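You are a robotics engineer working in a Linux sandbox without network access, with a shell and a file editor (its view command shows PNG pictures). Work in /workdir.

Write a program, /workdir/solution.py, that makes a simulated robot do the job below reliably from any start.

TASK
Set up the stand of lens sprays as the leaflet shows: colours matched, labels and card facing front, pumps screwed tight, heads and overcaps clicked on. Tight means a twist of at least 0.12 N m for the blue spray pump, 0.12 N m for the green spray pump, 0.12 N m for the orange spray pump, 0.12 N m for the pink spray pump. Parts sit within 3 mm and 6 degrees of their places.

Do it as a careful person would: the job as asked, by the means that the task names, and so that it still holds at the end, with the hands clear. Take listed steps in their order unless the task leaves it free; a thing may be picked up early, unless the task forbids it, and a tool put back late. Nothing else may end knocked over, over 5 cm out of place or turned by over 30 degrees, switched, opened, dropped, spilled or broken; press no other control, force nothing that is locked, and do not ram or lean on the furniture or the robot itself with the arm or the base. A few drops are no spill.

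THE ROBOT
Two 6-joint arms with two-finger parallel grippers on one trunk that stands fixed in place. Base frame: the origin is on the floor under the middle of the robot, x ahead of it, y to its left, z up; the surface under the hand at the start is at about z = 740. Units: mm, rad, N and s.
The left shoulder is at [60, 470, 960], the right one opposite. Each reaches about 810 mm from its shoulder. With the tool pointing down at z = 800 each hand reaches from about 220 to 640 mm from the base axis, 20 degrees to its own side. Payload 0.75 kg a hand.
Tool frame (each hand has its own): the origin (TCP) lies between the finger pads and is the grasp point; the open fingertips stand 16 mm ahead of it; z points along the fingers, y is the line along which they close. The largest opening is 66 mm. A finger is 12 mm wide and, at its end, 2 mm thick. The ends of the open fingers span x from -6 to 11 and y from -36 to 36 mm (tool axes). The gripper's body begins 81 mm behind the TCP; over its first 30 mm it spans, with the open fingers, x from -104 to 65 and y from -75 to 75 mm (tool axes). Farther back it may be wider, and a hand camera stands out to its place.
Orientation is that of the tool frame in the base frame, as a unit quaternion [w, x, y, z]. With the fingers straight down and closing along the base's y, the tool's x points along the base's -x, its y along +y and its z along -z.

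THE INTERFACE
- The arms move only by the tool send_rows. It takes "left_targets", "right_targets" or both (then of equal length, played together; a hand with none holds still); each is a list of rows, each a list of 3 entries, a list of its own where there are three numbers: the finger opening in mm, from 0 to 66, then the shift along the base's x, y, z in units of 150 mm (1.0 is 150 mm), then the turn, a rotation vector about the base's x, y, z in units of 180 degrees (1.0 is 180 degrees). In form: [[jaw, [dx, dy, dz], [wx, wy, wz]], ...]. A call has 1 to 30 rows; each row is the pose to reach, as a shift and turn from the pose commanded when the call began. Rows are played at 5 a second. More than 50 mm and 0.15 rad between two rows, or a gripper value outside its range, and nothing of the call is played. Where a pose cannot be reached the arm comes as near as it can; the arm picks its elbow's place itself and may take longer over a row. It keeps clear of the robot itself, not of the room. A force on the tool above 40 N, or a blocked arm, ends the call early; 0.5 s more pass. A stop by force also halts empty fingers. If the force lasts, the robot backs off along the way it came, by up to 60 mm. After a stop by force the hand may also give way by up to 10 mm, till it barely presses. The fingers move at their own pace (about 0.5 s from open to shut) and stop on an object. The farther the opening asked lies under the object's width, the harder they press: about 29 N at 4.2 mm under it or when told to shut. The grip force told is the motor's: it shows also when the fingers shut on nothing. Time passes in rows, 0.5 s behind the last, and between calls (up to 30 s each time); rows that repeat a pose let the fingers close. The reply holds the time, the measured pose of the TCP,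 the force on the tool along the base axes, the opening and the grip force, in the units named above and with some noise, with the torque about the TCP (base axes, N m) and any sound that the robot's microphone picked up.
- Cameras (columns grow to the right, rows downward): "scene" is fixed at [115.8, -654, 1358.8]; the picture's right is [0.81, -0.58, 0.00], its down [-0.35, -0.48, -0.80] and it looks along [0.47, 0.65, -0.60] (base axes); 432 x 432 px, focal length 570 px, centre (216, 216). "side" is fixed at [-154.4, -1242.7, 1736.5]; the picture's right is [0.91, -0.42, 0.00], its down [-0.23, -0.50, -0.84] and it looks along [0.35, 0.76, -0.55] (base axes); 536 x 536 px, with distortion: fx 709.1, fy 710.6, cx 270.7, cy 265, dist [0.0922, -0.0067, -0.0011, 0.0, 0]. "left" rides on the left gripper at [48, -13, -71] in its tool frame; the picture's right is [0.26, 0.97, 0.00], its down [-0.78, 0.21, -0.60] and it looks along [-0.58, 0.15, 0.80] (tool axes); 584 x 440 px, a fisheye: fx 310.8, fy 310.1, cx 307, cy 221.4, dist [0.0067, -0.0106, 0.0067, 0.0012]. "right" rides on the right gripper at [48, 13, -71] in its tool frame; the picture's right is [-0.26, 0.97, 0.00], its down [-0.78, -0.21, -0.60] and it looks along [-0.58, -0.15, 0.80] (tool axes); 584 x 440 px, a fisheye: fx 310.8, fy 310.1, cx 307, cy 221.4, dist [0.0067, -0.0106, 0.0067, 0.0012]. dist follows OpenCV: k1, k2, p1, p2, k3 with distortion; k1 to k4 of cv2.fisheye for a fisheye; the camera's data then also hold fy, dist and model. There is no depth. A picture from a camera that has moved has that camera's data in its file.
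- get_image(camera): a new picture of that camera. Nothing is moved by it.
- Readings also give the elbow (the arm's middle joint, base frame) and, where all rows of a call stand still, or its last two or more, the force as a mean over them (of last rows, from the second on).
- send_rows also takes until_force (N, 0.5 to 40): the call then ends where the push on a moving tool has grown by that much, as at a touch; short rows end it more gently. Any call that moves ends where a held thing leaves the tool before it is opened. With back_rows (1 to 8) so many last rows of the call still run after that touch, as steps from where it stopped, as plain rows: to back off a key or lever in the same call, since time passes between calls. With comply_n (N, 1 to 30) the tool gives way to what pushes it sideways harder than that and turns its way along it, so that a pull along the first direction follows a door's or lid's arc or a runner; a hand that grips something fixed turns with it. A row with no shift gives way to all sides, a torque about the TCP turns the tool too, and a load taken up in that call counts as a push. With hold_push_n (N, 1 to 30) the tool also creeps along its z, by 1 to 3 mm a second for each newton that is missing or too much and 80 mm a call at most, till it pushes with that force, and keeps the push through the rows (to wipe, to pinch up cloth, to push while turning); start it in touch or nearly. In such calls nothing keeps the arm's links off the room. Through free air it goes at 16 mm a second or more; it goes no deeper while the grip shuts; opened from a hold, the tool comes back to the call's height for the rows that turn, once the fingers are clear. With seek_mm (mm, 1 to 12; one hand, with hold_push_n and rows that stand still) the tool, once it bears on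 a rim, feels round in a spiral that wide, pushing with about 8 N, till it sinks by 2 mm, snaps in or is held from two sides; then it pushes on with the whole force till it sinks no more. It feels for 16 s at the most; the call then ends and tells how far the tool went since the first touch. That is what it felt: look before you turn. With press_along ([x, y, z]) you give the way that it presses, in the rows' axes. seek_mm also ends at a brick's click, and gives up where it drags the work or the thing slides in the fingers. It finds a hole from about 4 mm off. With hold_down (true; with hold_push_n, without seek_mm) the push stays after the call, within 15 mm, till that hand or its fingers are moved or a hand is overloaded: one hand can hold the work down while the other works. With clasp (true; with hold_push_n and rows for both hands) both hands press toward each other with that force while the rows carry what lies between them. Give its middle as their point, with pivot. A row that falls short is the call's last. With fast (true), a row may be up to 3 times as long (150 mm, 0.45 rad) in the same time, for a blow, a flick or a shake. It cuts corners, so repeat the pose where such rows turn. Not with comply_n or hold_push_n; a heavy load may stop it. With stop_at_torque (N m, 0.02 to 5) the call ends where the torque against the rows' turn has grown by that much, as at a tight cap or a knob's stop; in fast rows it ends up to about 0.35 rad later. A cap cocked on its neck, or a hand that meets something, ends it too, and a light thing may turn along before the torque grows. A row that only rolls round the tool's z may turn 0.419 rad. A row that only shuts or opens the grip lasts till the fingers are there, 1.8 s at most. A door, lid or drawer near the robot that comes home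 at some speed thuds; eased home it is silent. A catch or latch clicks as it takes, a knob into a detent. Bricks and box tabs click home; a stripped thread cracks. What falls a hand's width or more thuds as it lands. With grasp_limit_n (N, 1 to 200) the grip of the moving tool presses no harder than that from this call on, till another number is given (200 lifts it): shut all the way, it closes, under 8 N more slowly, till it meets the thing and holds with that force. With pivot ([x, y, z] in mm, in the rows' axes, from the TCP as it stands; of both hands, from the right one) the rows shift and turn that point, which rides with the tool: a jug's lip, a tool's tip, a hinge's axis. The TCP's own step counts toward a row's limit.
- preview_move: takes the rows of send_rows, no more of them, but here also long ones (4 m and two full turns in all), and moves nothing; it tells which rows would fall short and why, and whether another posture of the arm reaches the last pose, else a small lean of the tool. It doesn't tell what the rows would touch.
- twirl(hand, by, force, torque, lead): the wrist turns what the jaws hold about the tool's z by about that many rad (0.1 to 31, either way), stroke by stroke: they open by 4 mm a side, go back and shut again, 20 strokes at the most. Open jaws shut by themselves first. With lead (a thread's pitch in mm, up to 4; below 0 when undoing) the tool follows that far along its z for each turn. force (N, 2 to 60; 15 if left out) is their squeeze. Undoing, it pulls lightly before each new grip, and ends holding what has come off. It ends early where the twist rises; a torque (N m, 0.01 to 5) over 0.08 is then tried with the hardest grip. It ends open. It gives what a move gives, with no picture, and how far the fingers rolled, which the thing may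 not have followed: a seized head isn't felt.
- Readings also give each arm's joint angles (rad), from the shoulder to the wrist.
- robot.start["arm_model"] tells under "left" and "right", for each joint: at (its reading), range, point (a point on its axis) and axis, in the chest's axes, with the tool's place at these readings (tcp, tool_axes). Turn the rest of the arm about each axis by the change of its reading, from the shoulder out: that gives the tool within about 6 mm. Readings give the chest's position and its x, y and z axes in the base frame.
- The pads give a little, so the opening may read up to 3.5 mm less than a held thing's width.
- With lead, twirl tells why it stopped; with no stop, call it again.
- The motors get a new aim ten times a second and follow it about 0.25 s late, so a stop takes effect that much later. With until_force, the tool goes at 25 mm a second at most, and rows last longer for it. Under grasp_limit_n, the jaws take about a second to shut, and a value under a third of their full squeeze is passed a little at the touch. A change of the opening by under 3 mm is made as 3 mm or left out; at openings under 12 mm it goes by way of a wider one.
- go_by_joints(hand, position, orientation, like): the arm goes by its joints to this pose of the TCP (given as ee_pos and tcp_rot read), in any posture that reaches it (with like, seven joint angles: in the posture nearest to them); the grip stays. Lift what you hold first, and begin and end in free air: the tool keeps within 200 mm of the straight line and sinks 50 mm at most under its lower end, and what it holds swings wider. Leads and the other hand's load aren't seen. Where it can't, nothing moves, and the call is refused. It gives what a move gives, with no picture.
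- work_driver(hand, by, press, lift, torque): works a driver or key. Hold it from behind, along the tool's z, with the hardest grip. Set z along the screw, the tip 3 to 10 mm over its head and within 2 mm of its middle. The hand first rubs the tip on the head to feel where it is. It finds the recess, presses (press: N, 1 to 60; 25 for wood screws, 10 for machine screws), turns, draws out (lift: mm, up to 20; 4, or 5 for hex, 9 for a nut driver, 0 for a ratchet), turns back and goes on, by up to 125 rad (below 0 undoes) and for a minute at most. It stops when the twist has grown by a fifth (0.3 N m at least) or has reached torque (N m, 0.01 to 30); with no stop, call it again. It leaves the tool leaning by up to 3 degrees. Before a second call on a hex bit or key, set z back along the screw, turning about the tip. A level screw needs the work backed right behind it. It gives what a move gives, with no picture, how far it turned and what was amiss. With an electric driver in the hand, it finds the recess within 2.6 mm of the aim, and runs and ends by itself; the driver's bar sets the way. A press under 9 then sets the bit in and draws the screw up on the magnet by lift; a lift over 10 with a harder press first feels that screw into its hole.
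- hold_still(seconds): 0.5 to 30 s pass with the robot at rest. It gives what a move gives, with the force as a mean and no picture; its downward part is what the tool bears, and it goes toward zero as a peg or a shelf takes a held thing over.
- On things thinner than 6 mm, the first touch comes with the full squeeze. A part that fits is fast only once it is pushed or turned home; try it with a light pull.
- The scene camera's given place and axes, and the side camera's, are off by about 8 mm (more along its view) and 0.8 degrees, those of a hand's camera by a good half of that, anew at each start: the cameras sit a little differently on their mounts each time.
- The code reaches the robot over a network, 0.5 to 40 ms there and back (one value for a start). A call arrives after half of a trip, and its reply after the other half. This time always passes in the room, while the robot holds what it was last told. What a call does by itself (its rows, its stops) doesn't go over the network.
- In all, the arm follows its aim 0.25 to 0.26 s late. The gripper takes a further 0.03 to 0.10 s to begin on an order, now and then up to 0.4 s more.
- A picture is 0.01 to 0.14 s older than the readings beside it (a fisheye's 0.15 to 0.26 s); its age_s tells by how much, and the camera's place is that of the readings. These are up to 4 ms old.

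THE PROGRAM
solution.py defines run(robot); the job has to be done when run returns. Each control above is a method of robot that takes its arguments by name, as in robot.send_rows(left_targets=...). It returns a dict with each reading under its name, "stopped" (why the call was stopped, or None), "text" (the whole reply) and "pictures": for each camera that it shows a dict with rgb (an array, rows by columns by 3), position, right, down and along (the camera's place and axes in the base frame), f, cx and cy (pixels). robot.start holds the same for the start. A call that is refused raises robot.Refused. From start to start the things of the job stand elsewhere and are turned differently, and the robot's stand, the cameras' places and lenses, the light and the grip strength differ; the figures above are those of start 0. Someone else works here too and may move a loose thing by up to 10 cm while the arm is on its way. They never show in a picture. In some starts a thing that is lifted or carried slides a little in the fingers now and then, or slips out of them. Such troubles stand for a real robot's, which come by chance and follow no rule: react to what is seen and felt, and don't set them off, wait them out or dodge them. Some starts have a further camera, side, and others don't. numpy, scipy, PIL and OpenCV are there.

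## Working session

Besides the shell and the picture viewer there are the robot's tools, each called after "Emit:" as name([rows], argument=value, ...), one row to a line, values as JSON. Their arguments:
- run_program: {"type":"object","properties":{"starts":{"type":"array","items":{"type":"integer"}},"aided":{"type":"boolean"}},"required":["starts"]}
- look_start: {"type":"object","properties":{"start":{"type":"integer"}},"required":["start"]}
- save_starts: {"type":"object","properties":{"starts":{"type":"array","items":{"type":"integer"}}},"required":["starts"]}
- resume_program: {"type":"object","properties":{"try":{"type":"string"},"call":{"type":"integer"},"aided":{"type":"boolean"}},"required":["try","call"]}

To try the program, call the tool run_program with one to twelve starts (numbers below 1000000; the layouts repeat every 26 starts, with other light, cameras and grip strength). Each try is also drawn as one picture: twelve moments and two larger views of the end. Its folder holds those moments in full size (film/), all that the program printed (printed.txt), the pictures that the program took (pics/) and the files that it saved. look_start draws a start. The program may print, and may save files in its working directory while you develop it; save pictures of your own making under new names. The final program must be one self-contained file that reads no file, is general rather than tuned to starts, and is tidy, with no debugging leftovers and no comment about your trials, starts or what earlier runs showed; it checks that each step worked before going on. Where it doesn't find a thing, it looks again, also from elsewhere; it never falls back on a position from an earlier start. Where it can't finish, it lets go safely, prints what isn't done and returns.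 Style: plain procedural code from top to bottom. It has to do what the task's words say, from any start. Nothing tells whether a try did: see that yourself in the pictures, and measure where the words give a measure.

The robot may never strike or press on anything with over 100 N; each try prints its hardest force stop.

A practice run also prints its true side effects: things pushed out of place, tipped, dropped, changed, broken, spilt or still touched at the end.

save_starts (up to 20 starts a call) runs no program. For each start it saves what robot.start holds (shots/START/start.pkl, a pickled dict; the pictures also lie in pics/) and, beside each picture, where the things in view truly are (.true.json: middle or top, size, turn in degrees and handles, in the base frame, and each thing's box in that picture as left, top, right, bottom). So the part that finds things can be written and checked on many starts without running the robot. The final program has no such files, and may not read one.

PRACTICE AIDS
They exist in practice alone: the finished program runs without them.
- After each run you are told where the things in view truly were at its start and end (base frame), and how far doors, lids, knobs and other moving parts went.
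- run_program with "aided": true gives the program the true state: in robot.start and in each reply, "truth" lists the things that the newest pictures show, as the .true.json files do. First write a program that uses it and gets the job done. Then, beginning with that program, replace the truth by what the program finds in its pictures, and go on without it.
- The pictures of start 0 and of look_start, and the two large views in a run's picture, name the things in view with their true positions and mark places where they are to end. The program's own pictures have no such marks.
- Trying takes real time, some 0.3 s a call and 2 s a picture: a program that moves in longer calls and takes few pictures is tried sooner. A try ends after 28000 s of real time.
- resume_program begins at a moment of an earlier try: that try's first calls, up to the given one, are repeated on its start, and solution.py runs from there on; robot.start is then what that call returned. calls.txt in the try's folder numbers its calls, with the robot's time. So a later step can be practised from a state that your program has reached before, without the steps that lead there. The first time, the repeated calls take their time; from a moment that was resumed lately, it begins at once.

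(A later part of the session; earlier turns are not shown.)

```bash
cd /workdir && cat src/d_shape.py src/g_grasp.py; cat mk.sh dev/stop.py dev/j.py dev/sub.py dev/lg.sh
```

```text
# ---------------------------------------------------------------- shapes
# A thing is a dict with its kind, its colour and its pose: in the base frame, or in the tool
# frame of the hand that holds it. Its own z points up and its front faces its own -x.

COLOURS = ("blue", "green", "orange", "pink")
FIXED = ("mat", "stand", "holder", "fixtures")
POCKETS = {colour: np.array([-14.5, 90 - 60 * k, 10]) for k, colour in enumerate(COLOURS)}
SEATS = {"pump": 62 * UP, "head": 23 * UP, "cap": 14.9 * UP}
SLOT, GROOVE = np.array([30.5, 0, 10]), np.array([120.0, 160, 0])


def solid(corners, paint=None, rounding=0.0):
    """A convex solid: corners, face planes, and points on its edges with both faces' normals."""
    corners = np.asarray(corners, float)
    hull, edges = ConvexHull(corners), []
    normals = hull.equations[:, :3]
    for face, neighbours in enumerate(hull.neighbors):
        for k, other in enumerate(neighbours):
            if other > face and normals[face] @ normals[other] < 0.9999:
                a, b = corners[np.delete(hull.simplices[face], k)]
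                count = int(np.ceil(norm(b - a) ** 0.75 / 1.6))
                edges += [[a + (b - a) * (i + 0.5) / count, unit(b - a), normals[face], normals[other]]
                          for i in range(count)]
    middle = (corners.min(0) + corners.max(0)) / 2
    return {"corners": corners, "planes": np.unique(hull.equations.round(4), axis=0), "paint": paint, "rounding": rounding,
            "edges": np.array(edges), "middle": middle, "radius": norm(corners - middle).max()}


def block(half_x, half_y, low, high, corner=0.0, paint=None, rounding=0.0, at=(0, 0)):
    """An upright prism with rounded corners: one radius, or one for each corner."""
    angles = (np.arange(24) + 0.5) * 15 * DEG
    ring, corner = np.c_[np.cos(angles), np.sin(angles)], np.repeat(np.broadcast_to(corner, 4), 6)[:, None]
    ring = np.sign(ring) * ((half_x, half_y) - corner) + ring * corner * 1.004 + at
    return solid([[x, y, z] for x, y in np.unique(ring, axis=0) for z in (low, high)], paint, rounding)


def rod(radius, low, high, paint=None, rounding=0.0):
    return block(radius, radius, low, high, radius, paint, rounding)


def finger(side, stations):
    return solid([[x, PAD[1] + side * y, z] for z, x0, x1, y0, y1 in stations for x in (x0, x1) for y in (y0, y1)])


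PAD, FINGERTIP = np.array([2.7, 0.7, 0]), np.array([7.6, 0.7, 16])
FINGER = np.array([[16, -2.1, 7.6, 0, 2.65], [-20, -14.9, 15.1, 3.55, 17.4], [-36, -22, 18.5, 5, 24],
                   [-47, -27, 26, 6, 28], [-80, -24, 22, 7, 28]])
SHAPES = {
    "bottle": [block(16.7, 16.7, 0, 62, 3.8, "own"), rod(8.2, 58, 74, "own")],
    "pump": [rod(12.55, 0, 14.8, "own", 1.6), rod(8.95, 10, 20.1, "own", 1.8), rod(1.95, 20.1, 29.9, "white", 1.7),
             rod(1.5, -50, 3, "white")],
    "head": [block(6.65, 6.65, 0, 14.1, (3.2, 3.2, 6.65, 6.65), "own"),
             solid(rod(2.15, 6.4, 6.8)["corners"] @ turn(1, np.pi / 2) + 9.5 * UP, "white")],
    "cap": [rod(11, 0, 26.8, "own")],
    "card": [block(1.5, 110, 0, 170)] + [block(0.1, 24.4, 24, 117.3, 0, colour, at=(-1.6, 53.75 * (1.5 - k)))
                                         for k, colour in enumerate(COLOURS)],
    "stand": [block(44.8, 134.9, 0, 30, 6, "dark"), block(1.9, 110.5, 28.4, 28.5, 0, "shade", at=SLOT[:2])] + [
        block(17.4, 17.4, 28.4, 28.5, 0, "shade", at=place[:2]) for place in POCKETS.values()],
    "holder": [block(14.8, 122, 0, 18, at=GROOVE[:2]), block(1.85, 110.3, 17.9, 18, 0, "shade", at=GROOVE[:2])],
    "fixtures": [block(20, 120, 0, 56, at=(117, -168)), block(30, 400, -10, 290, at=(185, -335)),
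                 block(170, 150, -10, 60, at=(-25, -480)), block(20, 900, -10, 600, at=(305, 0))],
    "mat": [block(171, 295, -9, 0, at=(-24, 0)), block(600, 900, -30, -9)],
}
FINGERS = {side: [finger(side, FINGER[:3]), finger(side, FINGER[2:])] for side in (-1, 1)}


def the(kind, colour=None):
    if (kind, colour) not in STATE["things"]:
        raise Failed(f"the {colour} {kind} is not found")
    return STATE["things"][kind, colour]


def place_of(thing, view=None):
    """A thing's pose in the base frame, now or when a picture was taken."""
    if not thing.get("hand"):
        return thing["pose"]
    return (view["hands"][thing["hand"]][0] if view else tool_pose(thing["hand"])) @ thing["pose"]


def riders(base):
    """The things that sit on a base, and those that sit on them."""
    seated = [thing for thing in STATE["things"].values() if thing.get("base") is base]
    return seated + [top for thing in seated for top in riders(thing)]


def put(thing, frame):
    """Gives a thing a new pose; its riders go along."""
    change = frame @ inverse(thing["pose"])
    for rider in riders(thing):
        rider["pose"] = change @ rider["pose"]
    thing["pose"] = frame


def seat_on(thing, base, seat):
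    """Has a thing sit on a base, at a pose in the base's frame."""
    put(thing, base["pose"] @ seat)
    thing.update(base=base, seat=seat)


def paint_of(thing, part):
    return thing["colour"] if part["paint"] == "own" else part["paint"]


def crossing(part, frame, eye, points, grow):
    """Where lines from an eye (0) through points (1) enter a solid; infinite if they miss it."""
    back = inverse(frame)
    start, way = apply(back, eye), (points - eye) @ back[:3, :3].T
    if norm(np.cross(part["middle"] - start, unit(way))).min() > part["radius"] + grow:
        return np.full(len(points), np.inf)
    gap, speed = part["planes"] @ np.append(start, 1) - grow, way @ part["planes"][:, :3].T + 1e-9
    enter = np.where(speed < 0, -gap / speed, 0).max(1)
    return np.where(enter < np.where(speed > 0, -gap / speed, np.inf).min(1), enter, np.inf)


def among(item, items):
    return any(item is other for other in items)


def in_sight(view, points, things=(), part=None, paint=None):
    """Which points neither fingers nor things hide; the given things, or this part of them, don't count.

    With a paint, things of that paint also hide the points that lie before them.
    """
    eye, clear = view["eye"][:3, 3], np.ones(len(points), bool)
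    if not len(points):
        return clear
    reached = 1 - 1.5 / norm(points - eye)
    for tool, jaw in view["hands"].values():
        for side, pieces in FINGERS.items():
            for piece in pieces:
                clear &= crossing(piece, tool @ pose((0, side * jaw / 2, 0)), eye, points, 1.0) > 1
    for other in STATE["things"].values():
        for piece in SHAPES[other["kind"]] if other["kind"] != "mat" else ():
            if piece["paint"] == "shade":
                continue
            if not among(other, things) or (part is not None and piece is not part):
                alike = paint is not None and paint_of(other, piece) == paint
                enter = crossing(piece, place_of(other, view), eye, points, 3.0 if alike else 0.4)
                clear &= np.isinf(enter) if alike else enter > reached
    return clear
# ---------------------------------------------------------------- choosing grasps
# A grasp is the tool's pose in the frame of the thing. Where no single grasp serves at both
# ends of a move, the thing is set down on the way and taken anew.

# height on the thing, depth between the fingers, width, step between headings, cost
HOLDS = {"bottle": [(50, 4, 33.5, 90, 0), (48, 18, 33.5, 90, 3), (23, 18, 33.5, 90, 5), (70.5, 10.5, 16.5, 15, 5)],
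         "pump": [(9.5, 10, 25, 15, 0)],
         "head": [(10, 10.5, 13.8, 15, 0)],
         "cap": [(15, 9, 22, 15, 0)]}
# angles by which the fingers may stand askew to a thing that they cannot reach squarely
ASKEW = {"bottle": (0, -7, 7, -14, 14, -21, 21, -28, 28, -35, 35, -40, 40), "card": (0, -4, 4, -7, 7, -10, -12, -14, -16, -18)}
LIFT = {"bottle": 38, "pump": 72, "head": 22, "cap": 26, "card": 35}


def grasps_for(kind):
    """Grasps with the spots that they hold, their widths, their costs, and the costs of standing far askew.

    A card that is held askew jams in its groove unless the fingers point at its far lower corner.
    """
    found = []
    if kind == "card":
        spots = [(y, 158, np.arange(30, 151, 10)) for y in (0, -60, 60)] + [
            (102, 158, np.arange(10, 61, 5)), (-102, 158, np.arange(120, 171, 5))]
        for y, z, pitches in spots:
            for pitch in pitches * DEG:
                jam = 80 + 500 * np.abs(pitch - np.arctan2(z, y + np.array([110, -110]))).min()
                for rot in aimed(-90 * DEG, pitch, np.array([0, np.pi])):
                    found.append((pose((0, y, z) - rot @ (PAD + (0, 0, 2)), rot), (0, y, z), 3, abs(y) / 15, jam))
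    for height, depth, width, step, cost in HOLDS.get(kind, ()):
        for heading in np.arange(0, 360, step) * DEG:
            for rot in aimed(heading, np.arange(-175, 181, 5 if step == 90 or heading % (np.pi / 2) < 0.01 else 10) * DEG):
                if width > 30 or kind != "bottle" or rot[2, 2] < 0:
                    blind = kind == "head" and rot[0, 0] > -0.55
                    found.append((pose(height * UP - rot @ (PAD + (0, 0, depth)), rot), height * UP, width, cost + 4 * blind, 0))
    return [np.array(column) for column in zip(*found)]


def backed_off(tools, share=1.0):
    """Where the open hand waits before it closes in on a grasp."""
    return moved(tools, share * (14 * UP - 30 * tools[..., :3, 2]))


def is_flipped(tools):
    """Whether the camera is above the fingers, where a held thing hides what is under it."""
    return tools[..., 2, 0] > 0.3


def posture_cost(hand, tools, kind):
    """How awkward tool poses are for taking or setting down; infinite where they can't be had."""
    steep = np.arcsin(np.clip(-tools[..., 2, 2], -1, 1)) / DEG
    fair = (np.abs(tools[..., 2, 1]) < 0.12) & (steep > 28) | (kind == "card")
    room = np.min([joint_room(hand, t) for t in (tools[fair], moved(tools[fair], LIFT[kind] * UP), backed_off(tools[fair]))], 0)
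    cost = np.full(fair.shape, np.inf)
    straight = np.maximum(1 - (solve_joints(hand, tools[fair])[:, 2] - JOINT_LOW[2]) / 0.7, 0)
    cost[fair] = np.where(room > 0, 3 * np.maximum(1 - room / 0.3, 0) ** 2 + 4 * straight ** 2 + 10 * straight ** 6, np.inf)
    return cost + ((steep - 58) / (40 if kind == "card" else 18)) ** 2 + 3 * is_flipped(tools)


def crowding_cost(hand, tools, widths, thing, at_rest):
    """The cost of coming near to other things on the way in and out of grasps."""
    cost = np.zeros(len(tools))
    for width in np.unique(widths):
        own = tools[widths == width]
        ways = np.concatenate([own, backed_off(own, 0.4), backed_off(own)])
        gap = clearance(hand, ways, min(width + (32 if at_rest is None else 12), 66), () if at_rest else (thing,), False,
                        not (at_rest and thing.get("hand")))
        gap = np.minimum(gap.reshape(3, -1).min(0), clearance(hand, moved(own, LIFT[thing["kind"]] * UP), width, (thing,), False, True))
        gap -= 4 * (thing["kind"] == "card")
        cost[widths == width] = np.where(gap > -2, 2 * np.maximum(1 - gap / 4, 0) + 30 * np.maximum(0.5 - gap, 0), np.inf)
    return cost


def resting(kind, place, rot):
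    """The pose of a thing that rests, turned so, with its middle over a place."""
    parts = SHAPES[kind]
    low = min((part["corners"] @ rot.T)[:, 2].min() for part in parts)
    return pose(np.asarray(place) - (rot @ parts[0]["middle"]) * (1, 1, 0) - low * UP, rot)


def free_spots(thing, count=6):
    """Places on the mat with room around them."""
    grid = np.array([(x, y, 0) for x in np.arange(-160, 70, 15) for y in np.arange(-250, 251, 15)], float)
    spots = apply(STATE["things"]["mat", None]["pose"], grid)
    room = gaps(spots + 12 * UP, 0, (thing, STATE["things"]["mat", None]), 90.0)
    merit, chosen = room - 0.12 * np.abs(spots[:, 1]) - 0.1 * np.abs(spots[:, 0] - 400), []
    merit[room < (45 if thing["kind"] == "bottle" else 28)] = -np.inf
    while len(chosen) < count and merit.max() > -np.inf:
        chosen.append(spots[merit.argmax()])
        merit[norm(spots - chosen[-1]) < 75] = -np.inf
    return chosen


def is_upright(thing):
    return place_of(thing)[2, 2] > 0.9


def turned(frame, step):
    """A pose turned about its own z in all steps of so many degrees."""
    return list(frame @ pose(rot=turn(2, np.arange(0, 360, step) * DEG)))


def way_stations(thing):
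    """Poses in which a thing may be set down on the mat on its way."""
    kind, stations = thing["kind"], []
    rots = [] if kind == "pump" else [np.eye(3)]
    if kind == "pump" or not is_upright(thing):
        rots += list(turn(1, np.pi / 2) @ turn(2, np.arange(4) * np.pi / 2))
    for spot in free_spots(thing):
        stations += [resting(kind, spot, turn(2, yaw) @ rot) for rot in rots for yaw in np.arange(0, 360, 30) * DEG]
    return stations


def plan_move(thing, goals, stations=(), hands=HANDS, makeshift=0.0):
    """The first leg of the best way to a goal; all goals but the first cost a makeshift's price on top."""
    kind, frame = thing["kind"], place_of(thing)
    sunk = (resting(kind, on_furniture(middle_of(thing)[None])[0], frame[:3, :3]) - frame)[2, 3]
    frame = moved(frame, sunk * (0 < sunk < 8) * UP)
    askew = np.array((0,) if thing.get("hand") else ASKEW.get(kind, (0,))) * DEG
    first, last = len(askew), len(askew) + len(goals)
    grasps, spots, widths, extra, jam = grasps_for(kind)
    poses = np.array([frame] * first + list(goals) + list(stations))
    tools = poses[:, None] @ grasps
    axes = tools[0, :, :3, 0] if kind == "card" else UP[None]
    tools[:first] = pose(apply(frame, spots), np.array([spin(angle * axes) for angle in askew])) @ moved(tools[0], -apply(frame, spots))
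    cost = np.hstack([posture_cost(hand, tools, kind) + extra / 2 + (0 if hand in hands and not load_of(hand) else np.inf) for hand in HANDS])
    cost[:first] += 36 * np.abs(askew)[:, None] + np.outer(np.maximum(np.abs(askew) - 4 * DEG, 0), np.tile(jam, 2))
    cost[first:last] += 15 * np.tile(is_flipped(tools[first:last]), 2) * (kind in SEATS)
    checked = np.zeros(len(poses), bool)
    while True:
        onward = np.full(len(poses), np.inf)
        onward[first], onward[first + 1:last] = 0, makeshift
        for _ in range(4):
            by_grasp = (cost + onward[:, None]).min(0)
            onward[last:] = (cost[last:] + by_grasp).min(1) + 7
        if not np.isfinite((cost[:first] + by_grasp).min()):
            return None
        rows, columns = [(cost[:first] + by_grasp).min(1).argmin()], []
        while not first <= rows[-1] < last:
            columns.append((cost[rows[-1]] + by_grasp).argmin())
            rows.append((cost[:, columns[-1]] + onward).argmin())
        if checked[rows].all():
            break
        for row in np.array(rows)[~checked[rows]]:
            checked[row] = True
            for hand, own in zip(HANDS, np.split(cost[row], 2)):
                fair = np.isfinite(own)
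                own[fair] += crowding_cost(hand, tools[row, fair], widths[fair], thing, None if 0 < row < first else row == 0)
    number, k = divmod(columns[0], len(grasps))
    STATE["dbg"] = [(HANDS[c // len(grasps)], spots[c % len(grasps)][2 - (kind == "card")], [(np.round(np.array([np.arctan2(t[1, 2], t[0, 2]), np.arcsin(-t[2, 2])]) / DEG).tolist(), "F" * int(t[2, 0] > .3), round(float(cost[r, c]), 1)) for r in rows[i:i + 2] for t in [tools[r, c % len(grasps)]]]) for i, c in enumerate(columns)], round(askew[rows[0]] / DEG)
    return {"hand": HANDS[number], "grasp": grasps[k], "spot": spots[k], "width": widths[k], "askew": askew[rows[0]],
            "take": inverse(frame) @ tools[rows[0], k], "goal": poses[rows[1]], "last": rows[1] < last}


#!/bin/bash
cd /workdir; cat src/[a-y]_*.py dev/dbg.py dev/common.py "$@" > solution.py; python3 -m py_compile solution.py
STOP=None; MOST=14
def ONLY(parts): return COLOURS

def run(robot):
  try:
    if 'SAVED' in globals():
        restore(robot); job(robot,STATE['parts'],STATE['done'])
    else: job(robot)
  except Enough: print("enough")
  finally: dump()
def sub(f,*pairs):
    s=open(f).read()
    for a,b in zip(pairs[::2],pairs[1::2]):
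        assert s.count(a)==1,(f,a,s.count(a)); s=s.replace(a,b)
    open(f,'w').write(s)
def cut(f,a,b,new=''):
    s=open(f).read(); i=s.index(a); j=s.index(b,i) if b else len(s); open(f,'w').write(s[:i]+new+s[j:])
#!/bin/bash
# lg.sh RUN fromview toview [grep -v pattern]
awk -v a=$2 -v b=$3 '{ if ($1+0>0) n=$1+0; if (n>=a && n<=b) print }' /workdir/runs/$1/log.txt | grep -v "${4:-rest fit stand\|  lift }" | cut -c1-${W:-190}
```

```bash
cd /workdir && for s in 32 36 41 51; do echo == $s; grep -n ">>>>\|TROUBLE" runs/024_start$s/log.txt | cut -c1-170 | head -30; done; cat dev/dbg.py dev/common.py | head -120
```

```text
== 32
910:>>>> blue head: the blue head is not where it was
911: 279 TROUBLE click_on 1729
1571:>>>> card: the left arm was stopped: stopped in row 3 (left hand): the force on the tool passed its limit at 40 N (the readings are from after the stop); the command
1572: 439 TROUBLE card_to_slot 2426
1575:>>>> card: the left arm was stopped: stopped in row 5 (left hand): the held thing left the tool; the commanded pose is now the measured one
1576: 440 TROUBLE card_to_slot 2431
1581:>>>> card: the card is not where it was
1582: 444 TROUBLE card_to_slot 2446
1587:>>>> card: the card is not where it was
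1588: 448 TROUBLE card_to_slot 2458
1590:>>>> Not done: card
== 36
659:>>>> pink pump: it does not sit on the neck
660: 216 TROUBLE fit_pump 1236
1283:>>>> orange cap: the orange cap is not seen in its place
1284: 362 TROUBLE click_on 1968
1298:>>>> orange cap: the orange cap is not found
1299: 372 TROUBLE click_on 1995
1313:>>>> orange cap: the orange cap is not found
1314: 383 TROUBLE click_on 2026
1328:>>>> orange cap: the orange cap is not found
1329: 394 TROUBLE click_on 2056
1425:>>>> orange cap: the orange cap is not found
1426: 427 TROUBLE click_on 2179
1440:>>>> orange cap: the orange cap is not found
1441: 440 TROUBLE click_on 2217
1455:>>>> orange cap: the orange cap is not found
1456: 454 TROUBLE click_on 2258
1470:>>>> orange cap: the orange cap is not found
1471: 467 TROUBLE click_on 2296
1515:>>>> Not done: orange cap
== 41
1056:>>>> orange head: the orange head cannot be brought to its place as it is held
1057: 313 TROUBLE click_on 1893
1126:>>>> orange head: the orange head is not where it was
1127: 328 TROUBLE click_on 1947
1157:>>>> orange head: the orange head is not seen in its place
1158: 335 TROUBLE click_on 1972
1172:>>>> orange head: the orange head is not found
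1173: 345 TROUBLE click_on 1994
1667:>>>> orange cap: it does not click on
1668: 456 TROUBLE click_on 2461
1753:>>>> orange cap: it does not click on
1754: 473 TROUBLE click_on 2523
1770:>>>> orange cap: the orange cap is not found
1771: 484 TROUBLE click_on 2555
1773:>>>> orange cap: the orange cap is not found
1774: 493 TROUBLE click_on 2579
1863:>>>> orange cap: the orange cap is not found
1864: 522 TROUBLE click_on 2693
1866:>>>> orange cap: the orange cap is not found
1867: 531 TROUBLE click_on 2717
1869:>>>> orange cap: the orange cap is not found
1870: 541 TROUBLE click_on 2744
1872:>>>> orange cap: the orange cap is not found
1873: 549 TROUBLE click_on 2764
1894:>>>> card: the left arm was stopped: stopped in row 2 (left hand): the force on the tool passed its limit at 40 N (the readings are from after the stop); the command
1895: 553 TROUBLE card_to_slot 2793
1899:>>>> card: the card is not where it was
1900: 555 TROUBLE card_to_slot 2801
1901:>>>> enough
== 51
143:>>>> green bottle: the green bottle cannot be brought to its place as it is held
144:  72 TROUBLE stand_bottle 282
148:>>>> green bottle: the green bottle cannot be brought to its place as it is held
149:  74 TROUBLE stand_bottle 287
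476:>>>> pink bottle: the pink bottle does not go into its place
477: 171 TROUBLE stand_bottle 851
568:>>>> pink bottle: the pink bottle is not seen in its place
569: 200 TROUBLE stand_bottle 978
584:>>>> pink bottle: the fingers did not close on the pink bottle
585: 206 TROUBLE stand_bottle 997
593:>>>> pink bottle: the pink bottle is not found
594: 219 TROUBLE stand_bottle 1030
604:>>>> pink bottle: the pink bottle is not where it was
605: 223 TROUBLE stand_bottle 1038
614:>>>> pink bottle: the pink bottle is not where it was
615: 227 TROUBLE stand_bottle 1046
623:>>>> pink bottle: the pink bottle is not found
624: 241 TROUBLE stand_bottle 1082
633:>>>> pink bottle: the pink bottle is not where it was
634: 245 TROUBLE stand_bottle 1090
1363:>>>> green cap: the green pump is not where it was
1364: 423 TROUBLE click_on 2233
1626:>>>> card: it is not seen in the hand
1627: 502 TROUBLE card_to_slot 2502
1633:>>>> card: the card is not where it was
1634: 506 TROUBLE card_to_slot 2515
1640:>>>> card: the card is not where it was
1641: 510 TROUBLE card_to_slot 2531
1642:>>>> enough
import pickle, time, copy, base64, zlib
np.set_printoptions(precision=2, suppress=True, linewidth=170)
STEERS=[]; VIEWS=[]; TEXTS=[]; MARKS={}; BASE=[0]; TRUTH=[None]
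_look=look
def look(hand):
    v=_look(hand); v['things']=copy.deepcopy(STATE['things']); v['truth']=TRUTH[0]; VIEWS.append(dict(v,rgb=None,call=BASE[0]+len(TEXTS),jpg=cv2.imencode('.jpg',v['rgb'],[cv2.IMWRITE_JPEG_QUALITY,93,cv2.IMWRITE_JPEG_SAMPLING_FACTOR,cv2.IMWRITE_JPEG_SAMPLING_FACTOR_444])[1])); v.pop('things'); v.pop('truth'); return v
def snapshot():
    s={k:v for k,v in STATE.items() if k not in('robot','dbg','views')}; s['lens']={h:dict(v,rgb=np.zeros((440,584,0))) for h,v in s.get('lens',{}).items()}; s['reading']={k:v for k,v in s['reading'].items() if k!='pictures'}
    return copy.deepcopy(s)
def mark(name):
    MARKS[name]=(BASE[0]+len(TEXTS),snapshot()); note('MARK',name,MARKS[name][0])
def dump():
    LOG.flush()
    for i in range(0,len(VIEWS),200): pickle.dump(VIEWS[i:i+200],open('v%04d.pkl'%i,'wb'))
    pickle.dump((None,snapshot(),STATE['robot'].start.get('truth')),open('views.pkl','wb')); pickle.dump(STEERS,open('steers.pkl','wb'))
    pickle.dump(TEXTS,open('texts.pkl','wb')); mark('end'); pickle.dump(MARKS,open('marks.pkl','wb'))
_print=print; LOG=open('log.txt','w'); TROUBLES=[0]
class Enough(Exception): pass
def print(*a):
    _print(*a); _print('>>>>',*a,file=LOG)
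def note(*a):
    _print('%4d'%len(VIEWS),*[str(x).replace('np.float64','').replace('np.int64','') if not isinstance(x,float) else round(x,2) for x in a],file=LOG); LOG.flush()
    if a[0]=='TROUBLE':
        TROUBLES[0]+=1
        if TROUBLES[0]>=MOST: raise Enough()
_call=call
def call(name,**k):
    r=_call(name,**k); TEXTS.append((name,r['text'])); TRUTH[0]=r.get('truth')
    extra=[l for l in r['text'].split('\n') if not l.startswith(('stops so far','clock','left_','right_','chest','left joints','right joints'))]
    if extra and name!='get_image' and name!='go_by_joints': note('  SAID',' | '.join(extra)[:200])
    return r
def restore(robot):
    n,s=pickle.loads(zlib.decompress(base64.b64decode(SAVED))); STATE['snaps']=0; STATE.update(s); STATE['robot']=robot; BASE[0]=n
    if not STATE.get('lens'): STATE['lens']={h:look(h) for h in HANDS}
    return STATE['things']
KIND={'bottle':'bottle','pump':'pump','head':'head','overcap':'cap','card':'card'}
def from_truth(truth):
    th={}
    for t in truth:
        w=t['name'].split()
        if w[-1] not in KIND: continue
        kind=KIND[w[-1]]; col=w[0] if kind!='card' else None
        R=turn(2,(t['yaw']+90)*DEG)
        if t['tilt']>45: R=turn(2,t['yaw']*DEG)@turn(1,90*DEG)
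        cz={'bottle':37,'pump':-10,'head':7,'cap':13.5,'card':85}[kind]
        th[kind,col]=dict(kind=kind,colour=col,pose=pose(np.array(t['centre'])-R@[0,0,cz],R))
    C=th['card',None]['pose'][:3,3]
    for k in FIXED: th[k,None]=dict(kind=k,colour=None,pose=pose(C+(-117,-160,-1)))
    return th
def aided_world(robot):
    take_over(robot)
    views=survey()
    tr={}
    for r in [robot.start]+[call('get_image',camera='scene')]:
        for t in r['truth']: tr[t['name']]=t
    th=STATE['things']=from_truth(tr.values())
    for k,t in th.items():
        if k[0] in('fixtures','mat'): continue
        fit(t,views,[4,4,3,0,0.03*(k[0]=='card'),0.2*has_heading(t)])
    for k in('fixtures','mat'): th[k,None]['pose']=th['stand',None]['pose']
    return th
def truth(*names):
    r=call('get_image',camera='scene')
    for t in r['truth']:
        if any(n in t['name'] for n in names): note('TRUE',t['name'],t['centre'],t['yaw'],t['tilt'],t['foot_top_z'])
def seat(col): return STATE['things']['stand',None]['pose']@pose((-14,90-60*COLOURS.index(col),10))
```

```bash
cd /workdir && cat src/f_plan.py; cat dev/cardplan.py dev/lib.py | head -120
```

```text
# ---------------------------------------------------------------- keeping clear

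def hand_balls(hand, jaw):
    """Points with radii that fill a hand, in its tool frame."""
    balls = []
    for side in (-1, 1):
        for z in (16, 10, 3, -5, -13, -20, -28, -36):
            x0, x1, y0, y1 = (np.interp(-z, -FINGER[:, 0], FINGER[:, k]) for k in range(1, 5))
            balls += [[x, side * (jaw / 2 + y), z, 0] for x in (x0, (x0 + x1) / 2, x1) for y in (y0, y1)]
        balls += [[x, side * (jaw / 2 + 17), z, 12] for x in (-15, 14) for z in (-48, -66)]
    balls += [[x, y, -95, 16] for x in (-14, 10) for y in np.linspace(-61, 61, 7)]
    balls += [[-4, 0, -125, 35], [-4, 0, -165, 36], [0, 0, -205, 42], [-78, 0, -120, 31], [-45, 0, -122, 16],
              [53, 13 * SIDE[hand], -77, 14], [36, 13 * SIDE[hand], -86, 9]]
    balls = np.array(balls, float)
    return balls + np.outer(0.03 * np.maximum(-balls[:, 2], 0), (0, 0, 0, 1)) + (0, PAD[1], 0, 0)


def arm_balls(hand, q):
    """Places along the forearm, for one or many sets of joint angles."""
    places = linkage(hand, q)[1]
    return places[..., 3:4, :] + np.linspace(0.18, 1, 6)[:, None] * (places[..., 2:3, :] - places[..., 3:4, :])


def outer_points(thing):
    """Points that cover a thing, in its own frame."""
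    points = np.vstack([part["edges"][:, 0] for part in SHAPES[thing["kind"]]])
    return points[np.unique((points / 7).round(), axis=0, return_index=True)[1]]


def load_of(hand):
    return next((thing for thing in STATE["things"].values() if thing.get("hand") == hand), None)


def gaps(points, radii, skip=(), far=40.0):
    """The distance of balls from the nearest thing, up to a limit."""
    gap = np.full(points.shape[:-1], far)
    flat, radii = points.reshape(-1, 3), np.broadcast_to(radii, gap.shape).ravel()
    for thing in STATE["things"].values():
        if among(thing, skip):
            continue
        frame, parts = place_of(thing), SHAPES[thing["kind"]]
        for part in parts[:1] if thing["kind"] in ("card", "stand", "holder") else parts:
            corners = apply(frame, part["corners"])
            near = np.nonzero(np.abs(flat[:, 2] - corners[:, 2].mean()) < np.ptp(corners[:, 2]) / 2 + far + radii)[0]
            near = near[(np.abs(flat[near] - corners.mean(0)).T < np.ptp(corners, axis=0)[:, None] / 2 + far + radii[near]).all(0)]
            planes = part["planes"] @ inverse(frame)
            depth = (flat[near] @ planes[:, :3].T + planes[:, 3]).max(1) - radii[near]
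            gap.ravel()[near] = np.minimum(gap.ravel()[near], depth)
    return gap


def clearance(hand, tools, jaw=None, skip=(), loaded=True, alone=False):
    """How far the arm and its load stay from everything else, for many tool poses."""
    balls, load = hand_balls(hand, opening(hand) if jaw is None else jaw), load_of(hand)
    if load and loaded:
        balls = np.vstack([balls, np.pad(apply(load["pose"], outer_points(load)), ((0, 0), (0, 1)))])
    points = np.concatenate([apply(tools, balls[:, :3]), arm_balls(hand, solve_joints(hand, tools))], 1)
    radii = np.r_[balls[:, 3], np.full(6, 42.0)]
    gap = gaps(points, radii, tuple(skip) + (load,))
    gap = np.minimum(gap, np.maximum(points[..., 0] - 185, points[..., 2] - 870) - radii).min(1)
    if not alone:
        other = OTHER[hand]
        coarse = np.array([[0, 0, -10, 25 + opening(other) / 4], [0, 0, -50, 35 + opening(other) / 4], [0, -45, -92, 42],
                           [0, 45, -92, 42], [45, 0, -80, 28], [-75, 0, -120, 38], [0, 0, -150, 45], [0, 0, -205, 45]])
        centres = np.vstack([apply(tool_pose(other), coarse[:, :3]), arm_balls(other, joints(other))])
        for centre, radius in zip(centres, np.r_[coarse[:, 3], np.full(6, 45.0)]):
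            gap = np.minimum(gap, (norm(points - centre) - radii).min(1) - radius - 10)
    return gap


def ways_out(hand, q):
    """First steps from joint angles into the open: none, upward ones, and those that gain the most room."""
    tool, around = forward(hand, q), unit(lattice(*[[-1, 0, 1]] * 3))
    back = unit((shoulder(hand) - tool[:3, 3]) * (1, 1, 0))
    room = sum(clearance(hand, moved(tool, far * around)) for far in (20, 40, 70)) + 4 * around @ (UP + back)
    room[joint_room(hand, moved(tool, 65 * around)) < 0] = -np.inf
    best, second = 65 * around[np.argsort(-room)[:2]]
    ways = [[45 * UP], [100 * UP + 10 * back], [170 * UP + 50 * back], [70 * UP + 120 * back],
            [best], [second], [best, best + 90 * UP + 50 * back]]
    return [[]] + [list(solve_joints(hand, moved(tool, way))) for way in ways if joint_room(hand, moved(tool, way)).min() > 0]


def route(hand, goal):
    """Joint angles of a clear way to a tool pose, or None."""
    begin, end = joints(hand), solve_joints(hand, goal)
    firsts, lasts = ways_out(hand, begin), ways_out(hand, end)
    ways = [first + last[::-1] + [end] for first in firsts for last in lasts]
    chance = np.random.default_rng(0)
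    for _ in range(40):
        via = (begin + end) / 2 + chance.normal((0, -0.35, 0.2, 0, 0, 0), (0.3, 0.25, 0.3, 0.1, 0.4, 0.3))
        if joint_room(hand, forward(hand, via)) > 0:
            ways.append(firsts[chance.integers(len(firsts))] + [via] + lasts[chance.integers(len(lasts))][::-1] + [end])
    levers, narrow = np.array([600, 600, 450, 150, 200, 100]), None
    for way in sorted(ways, key=lambda way: norm(np.diff([begin] + way, axis=0) * levers).sum()):
        path = np.vstack([[begin]] + [np.linspace(a, b, int(norm((b - a) * levers) / 14) + 2)[1:]
                                      for a, b in zip([begin] + way, way)])
        gap = clearance(hand, forward(hand, path))
        gone = np.r_[0, np.cumsum(norm(np.diff(path, axis=0) * levers))]
        wide, enough = ((gap + 2 >= np.minimum(np.minimum(gap[0] + growth * gone, gap[-1] + growth * (gone[-1] - gone)), room)).all()
                        for growth, room in ((0.1, 22), (0.02, 14)))
        if wide:
            return way
        narrow = narrow or (way if enough else None)
    return narrow


def travel(hand, goal, jaw=None, pace=34.0):
    way = route(hand, goal)
    if way is None:
        raise Failed(f"the {hand} arm finds no clear way")
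    for q in way[:-1]:
        drive(hand, [q], pace=pace)
    drive(hand, way[-1:], jaw=jaw, pace=pace, rest=1)
    if STATE["known"][hand]:
        learn_bias(hand)
    else:
        resume(hand)


def park(hand):
    goal = pose((300, -430 * SIDE[hand], 1010), aimed(0, 75 * DEG))
    if load_of(hand):
        goal = pose((390, -340 * SIDE[hand], 1060), tool_pose(hand)[:3, :3])
    if norm(tool_pose(hand)[:3, 3] - goal[:3, 3]) > 30:
        travel(hand, goal)


def watch(hand, points, things=(), earlier=(), toward=None, away=150, sinking=0.0):
    """A list of one picture of points on things from a new direction, or of none; the other hand keeps room for sinking."""
    headings, pitches, aways, slants = (grid.ravel() for grid in np.meshgrid(
        np.arange(-180, 180, 12) * DEG, np.arange(30, 116, 12) * DEG, (115, 150, 200, 270), (0.25, 0.45)))
    rots, middle, lens = aimed(headings, pitches), np.mean(points, 0), STATE["lens"][hand]
    sights = np.c_[-np.sin(slants), np.full(len(slants), -0.1 * SIDE[hand]), np.cos(slants)]
    tools = pose(middle - (rots @ (lens["mount"][:3, 3] + aways[:, None] * sights)[..., None])[..., 0], rots)
    eyes = tools @ lens["mount"]
    backs = unit(eyes[:, :3, 3] - middle)
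    cost = 0.6 * norm((solve_joints(hand, tools) - joints(hand)) * (2, 2, 2, 0.6, 0.6, 0.4)) + np.abs(aways - away) / 35
    for view in earlier:
        cost += 20 * np.maximum(np.abs(backs @ unit(view["eye"][:3, 3] - middle)) - 0.45, 0) ** 2
    if toward is not None:
        cost += 8 * (1 - backs @ unit(np.asarray(toward, float)))
    order = np.argsort(cost)
    order = order[(joint_room(hand, tools[order]) > 0.06) & (tools[order, 2, 3] > MAT_TOP + 100)]
    for part in np.array_split(order, len(order) // 150 + 1):
        part = part[clearance(hand, tools[part]) > 16]
        if len(part) and sinking:
            part = part[clearance(hand, moved(tools[part], sinking * UP)) > 10]
        for k in part:
            view = dict(lens, eye=eyes[k], hands={h: (tools[k] if h == hand else tool_pose(h), opening(h)) for h in HANDS})
            if in_picture(view, project(view, points), 25).all() and in_sight(view, points, things).all() and route(hand, tools[k]):
                travel(hand, tools[k])
                return [look(hand)]
    return []
exec(open('/workdir/dev/lib.py').read())
for d in sorted(glob.glob(f'/workdir/runs/{sys.argv[1]}_*')):
    run=d.split('/')[-1]
    try: T=at_mark(run,'card')
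    except KeyError: continue
    card=T['card',None]; goal=T['stand',None]['pose']@pose(SLOT)
    p=plan_move(card,[goal])
    t=card['pose']@p['take']
    print(run[-2:],int(run[-2:])%26,card['pose'][:2,3].round(),str(STATE['dbg']).replace('np.float64','').replace('np.int64',''),'q',solve_joints(p['hand'],t)[1:3],solve_joints(p['hand'],moved(t,40*UP))[1:3],solve_joints(p['hand'],goal@p['grasp'])[1:3])
import pickle,time,sys,glob
exec(''.join(open(f).read() for f in sorted(glob.glob('/workdir/src/[a-y]_*.py'))))
np.set_printoptions(precision=2,suppress=True,linewidth=170)
def grid(ims,cols,out='/tmp/m.png'):
    h=max(i.shape[0] for i in ims);w=max(i.shape[1] for i in ims)
    W=np.zeros((h*((len(ims)+cols-1)//cols),w*cols,3),np.uint8)
    for k,i in enumerate(ims): W[h*(k//cols):h*(k//cols)+i.shape[0],w*(k%cols):w*(k%cols)+i.shape[1]]=i
    cv2.imwrite(out,W[...,::-1])
def crop(v,centre,half,size=300,pts=(),gamma=1.0,text=None):
    s=size/(2*half); c=np.asarray(centre,float)
    M=np.array([[-s,0,size/2+s*c[0]],[0,-s,size/2+s*c[1]]])
    im=cv2.warpAffine(v['rgb'],M,(size,size),flags=cv2.INTER_CUBIC)
    if gamma!=1: im=((im/255.)**gamma*255).astype(np.uint8)
    for P,col in pts:
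        for p in np.reshape(P,(-1,2)): cv2.circle(im,tuple(np.round((M@[*p,1])*8).astype(int)),8,col,-1,shift=3)
    if text: cv2.putText(im,str(text),(2,12),0,0.45,(255,255,0))
    return im
class Lazy(dict):
    def __missing__(s,k):
        if k!='rgb': raise KeyError(k)
        s[k]=cv2.imdecode(s['jpg'],1); return s[k]
def load(run):
    V,S,truth=pickle.load(open(f'/workdir/runs/{run}/views.pkl','rb'))
    STATE.update(S); STATE['things']={}
    if V is None:
        V=sum([pickle.load(open(f,'rb')) for f in sorted(glob.glob(f'/workdir/runs/{run}/v0*.pkl'))],[])
        V=[Lazy(v) for v in V]
        for v in V: v.pop('rgb')
    for v in V:
        if 'hands' not in v: v['hands']={v['hand']:(v['tool'],v['jaw'])}
    if run[:3]>='023':
        for v in V[:22]: place_view(v,STATE['offset'][v['hand']],STATE['mount'][v['hand']])
    return V,truth
exec(open('/workdir/dev/common.py').read())
def show(v,thing,half=None,size=300,gamma=1.0,text=None,edges=True):
    fr=place_of(thing,v); pts=[]; parts=SHAPES[thing['kind']]
    for p in parts:
        P,px,n=outline(v,thing,p,fr)
        if len(P): pts.append((px,(255,255,255)))
    allp=project(v,apply(fr,np.vstack([p['corners'] for p in parts if p['paint']])))
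    c=(allp.min(0)+allp.max(0))/2
    return crop(v,c,half or np.ptp(allp,axis=0).max()*.7+4,size,pts if edges else (),gamma,text)
def plane_view(v,origin,ex,ey,half,res,step,gamma=.8):
    hx,hy=half
    U,W=np.meshgrid(np.arange(-hx,hx,res),np.arange(-hy,hy,res))
    P=origin+U[...,None]*np.asarray(ex,float)-W[...,None]*np.asarray(ey,float)
    im=cv2.remap(v['rgb'],project(v,P).astype(np.float32),None,cv2.INTER_CUBIC); im=((im/255.)**gamma*255).astype(np.uint8); o=im.copy()
    for g in np.arange(-(hx//step)*step,hx,step): x=int(round((g+hx)/res)); cv2.line(o,(x,0),(x,9999),(255,255,255) if g else (255,0,0),1)
    for g in np.arange(-(hy//step)*step,hy,step): x=int(round((g+hy)/res)); cv2.line(o,(0,x),(9999,x),(255,255,255) if g else (255,0,0),1)
    return cv2.addWeighted(im,.65,o,.35,0)
def side_view(v,origin,half,res,step,gamma=.8):
    d=unit((origin-v['eye'][:3,3])*(1,1,0)); return plane_view(v,origin,np.cross(d,UP),UP,half,res,step,gamma)
def overlay(v,keys,scale=1.0,gamma=.8):
    STATE['things']=v['things']; im=cv2.resize(v['rgb'],None,fx=scale,fy=scale,interpolation=cv2.INTER_CUBIC if scale>1 else cv2.INTER_AREA); im=((im/255.)**gamma*255).astype(np.uint8)
    for k,t in v['things'].items():
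        if k in keys or k[0] in keys:
            for p in SHAPES[t['kind']]:
                for px in outline(v,t,p,place_of(t,v))[1]: cv2.circle(im,tuple(np.round((px+.5)*scale*8-4).astype(int)),6,(255,0,0),-1,shift=3)
    return np.ascontiguousarray(im[::-1,::-1])
def at_mark(run,name):
    n,s=pickle.load(open(f'/workdir/runs/{run}/marks.pkl','rb'))[name]; STATE.update(s); return STATE['things']
def note(*a): print(*a)
def mark(*a): pass
def at_call(run,n,things):
    import ast
    T=pickle.load(open(f'/workdir/runs/{run}/texts.pkl','rb')); r={}
    for name,t in T[:n]:
        for l in t.split('\n'):
            k,_,v=l.partition(': ')
            if k.startswith(('left_','right_')):
                try: r[k]=ast.literal_eval(v)
                except Exception: pass
    STATE['reading']=r; STATE['things']=things
```

```bash
cd /workdir && W=210 dev/lg.sh 024_start36 348 362 | grep -v "rest fit\|press" | head -50; echo ======; W=210 dev/lg.sh 024_start41 300 335 | grep -v "rest fit\|press" | head -70
```

```text
 348 RESULT green cap [-0.   -0.01  0.02] 0.62 [0.52 0.44]
 348 SNAPPED 1 0
 348 MARK cap_orange 1909
 348 PLAN orange cap ([('right', (15.0), [([-90.0, 60.0], '', 0.0), ([12.0, 60.0], '', 0.0)])], 0)
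 351     desc (2.2)0.0/0.9 (0.5)2.4/1.7 [ 0.29 -0.23] 0.7 
 351 width 20.9 33.0
 352 held fit orange cap [0.62] [ 0.03  0.11 -0.68] [-0.32  0.47  0.07]
 352 MARK held_orange_cap 1925
 353 held fit orange cap [0.38 0.29] [ 0.4  -0.35 -0.28] [ 0.43  0.01 -0.35]
 354 WATCHED True
 355 held fit orange cap [0.41 0.33] [ 0.17 -0.02 -0.14] [ 0.45 -0.03 -0.28]
 356   side 0.31 [-0.94 -1.13  0.32] angle 72.96 depth -1.07 rest 0.09
 356     desc (3.9)4.0/1.5 (1.6)4.0/1.5 (2.5)4.0/4.9 (0.9)4.0/5.1 (0.7)0.0/0.7 (1.3)0.0/-0.7 (1.4)0.0/-0.0 (2.1)0.0/0.5 (0.7)0.0/0.7 [0.3  0.19] 24.0 
 357 held fit orange cap [0.34 0.29] [-0.3   0.03  0.05] [ 0.1  -0.52 -0.15]
 358   side 0.36 [-0.47 -0.18 -1.  ] angle 70.34 depth -0.96 rest 1.02
 358   MISS orange cap [1.1  0.05] 24.66 [-0.81 -0.18 -0.2 ]
 358     desc (1.1)0.0/1.5 (1.5)0.0/-0.1 (1.6)0.0/0.0 (0.6)0.0/-0.2 (1.3)0.0/1.4 (0.6)0.0/-0.6 (0.3)4.0/0.5 (1.0)0.0/0.2 (1.1)4.0/3.5 (0.9)4.0/6.4 (1.6)4.0/2.3 (1.3)4.0/1.4 (2.2)4.0/2.7 (2.9)2.7/-0.0 (3.3)2.7/0
 359 held fit orange cap [0.29 0.24] [-0.23 -0.31 -0.37] [ 0.13  0.13 -0.16]
 360   side 0.2 [ 1.08 -0.05 -0.15] angle 66.99 depth -0.96 rest -0.46
 360   DOWN orange cap [2.01 0.28 4.91] [0.1, 2.1, 11.4]
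 360   SAID heard: thud
>>>> orange cap: the orange cap is not seen in its place
 362 TROUBLE click_on 1968
======
 300 WATCHED True
 301 held fit orange head [0.54 0.44 0.4  0.38 0.13 0.14 0.18 0.11] [-0.05  0.02 -0.28] [-0.46  0.03 -0.68]
 302   side 0.36 [-0.25 -0.4   1.67] angle 63.39 depth -1.09 rest -1.39
 302     desc (2.4)4.0/1.5 (2.5)4.0/2.4 (1.8)4.0/4.9 (0.9)2.3/3.3 (1.3)0.0/2.9 (0.7)0.0/-0.2 (0.6)0.0/1.1 [0.33 0.3 ] 5.6 
 303 held fit orange head [0.51 0.42 0.4  0.37 0.15 0.14 0.22 0.13] [ 0.06 -0.04  0.53] [-0.42  0.24 -0.43]
 304   side 0.17 [-0.5  -0.37  1.12] angle 60.79 depth -1.09 rest -0.82
 304   MISS orange head [0.08 0.51] 5.88 [-0.18  0.32  0.66]
 304     desc (0.5)2.3/-0.2 (1.3)2.3/-0.5 (1.8)0.0/0.8 (0.7)2.3/-0.4 (1.2)2.3/-0.1 [0.72 1.66] 6.3 STOP
 305 held fit orange head [0.5  0.41 0.36 0.38 0.16 0.12 0.2  0.12] [-0.43  0.21  0.02] [ 0.2  -0.37  0.36]
 306   side 0.18 [-0.84 -0.3   1.03] angle 60.61 depth -1.09 rest -0.58
 306   DOWN orange head [-0.23  0.03  5.95] [-0.6, -0.1, 5.0]
 306     RUB 23 5.9 0.7,-1.1,6.0 0.9,-0.7,6.0 0.9,-0.7,6.0 1.2,-0.7,5.9 -0.2,-0.6,5.6 -2.0,-0.7,5.6 0.0,-0.3,5.7 1.8,1.5,5.7 0.6,1.1,5.4 0.6,1.1,5.4 0.4,1.1,5.5 -2.6,0.9,6.1 -2.8,0.8,6.1 0.3,-0.5,5.7 0.2,-0.2,5
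 306     desc (2.4)2.3/-0.0 (2.6)2.3/-0.0 (2.9)2.3/0.4 (3.5)2.3/0.0 [3.42 0.58] 5.5 STOP
 307 held fit orange head [0.5  0.41 0.35 0.38 0.13 0.15 0.21 0.11] [ 0.01 -0.   -0.27] [-0.07 -0.26 -0.  ]
 308   side 0.26 [-0.19 -0.19  0.55] angle 60.5 depth -1.09 rest -0.43
 308   DOWN orange head [2.29 1.68 5.54] [-5.9, -4.6, 14.2]
 309 held fit orange head [0.22 0.15 0.18 0.07 0.09 0.08 0.1  0.09] [ 0.8  -0.25 -0.39] [-2.31  0.52 -3.38]
 310   side 0.0 [0. 0. 0.] angle 59.46 depth -1.09 rest 0.0
 310 PRESSED orange head [ 1.53  3.25 -3.92]
 311 ALONG [0.22 0.39] [ 0.32 -0.11 13.49]
 311     desc (0.6)4.0/1.7 (2.5)4.0/6.9 (1.5)3.3/1.8 (2.2)1.6/0.3 (0.4)1.2/1.5 (0.9)0.0/2.5 (1.4)0.0/0.6 (1.5)0.0/1.0 [-0.76  0.74] 6.0 
 312 held fit orange head [0.12 0.1  0.07 0.06 0.14 0.05 0.07 0.05] [ 0.41 -0.11  0.09] [-17.68   1.41 -26.2 ]
 313   side 0.19 [-0.02 -0.75  2.54] angle 56.73 depth -1.09 rest -2.33
 313   MISS orange head [0.68 0.6 ] 6.53 [ 1.07  1.8  31.78]
>>>> orange head: the orange head cannot be brought to its place as it is held
 313 TROUBLE click_on 1893
 314 MARK held_orange_head 1895
 315 held fit orange head [0.05 0.08 0.05 0.08 0.07 0.14 0.04 0.08] [-0.54  0.25  0.47] [17.78 -0.   25.53]
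 316 WATCHED True
 317 held fit orange head [0.24 0.19 0.11 0.19 0.09 0.07 0.08 0.1 ] [-0.39  0.15  0.21] [ 0.74 -0.4   1.04]
 318   side 0.12 [0.02 0.07 0.  ] angle 75.24 depth -1.09 rest -0.01
 318     desc (2.6)4.0/2.1 (1.6)4.0/0.1 (0.2)4.0/3.6 (0.3)4.0/2.1 (0.6)4.0/4.3 (1.3)0.0/2.4 (1.3)0.0/-0.1 [-0.21 -0.11] 8.2 
 319 held fit orange head [0.2  0.16 0.15 0.08 0.17 0.06 0.09 0.09] [ 0.11 -0.    0.09] [-1.15 -0.04 -1.45]
 320   side 0.19 [1.06 0.08 0.47] angle 74.33 depth -1.09 rest -0.93
 320   MISS orange head [-0.39  0.23] 8.36 [0.4  0.63 1.46]
 320     desc (0.5)0.0/-0.8 (3.2)0.0/0.1 (0.9)0.0/-0.0 (0.6)0.0/0.7 (0.4)2.3/1.3 (1.6)0.0/0.0 (1.6)0.0/-0.5 (0.3)2.3/-0.1 (1.1)0.0/2.3 (0.8)2.3/1.6 (1.0)2.3/-0.3 (1.0)2.3/2.5 (2.0)2.3/2.1 (1.9)1.5/2.5 [0.93 1.8
 321 held fit orange head [0.3  0.25 0.22 0.15 0.26 0.14 0.05 0.21] [ 0.12 -0.09 -0.08] [-1.04 -0.2  -1.45]
 322   side 0.07 [ 0.55  0.47 -0.66] angle 71.74 depth -1.09 rest 0.39
 322   DOWN orange head [ 0.61  1.33 -1.96] [-0.1, 1.1, 2.6]
 323 held fit orange head [0.32 0.27 0.26 0.1  0.17 0.16 0.05 0.11] [-0.18  0.06  0.24] [-0.8  -0.55 -1.16]
 324   side 0.11 [-0.46  0.5  -1.37] angle 71.31 depth -1.09 rest 1.49
 324 PRESSED orange head [-0.1   0.58 -5.33]
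 326 RESULT orange head [-0.16  0.04 -0.28] 0.74 [0.19 0.18]
 326 TOP right 15.0 55.0
>>>> orange head: the orange head is not where it was
 328 TROUBLE click_on 1947
 330 TOP right 30.0 55.0
 333     desc (3.4)3.2/3.3 (0.9)0.0/1.4 (0.9)0.0/-0.0 (0.9)0.0/-0.9 (0.9)0.0/-0.2 (1.1)0.0/1.1 [-0.79 -0.04] 0.6 
>>>> orange head: the orange head is not seen in its place
 335 TROUBLE click_on 1972
```

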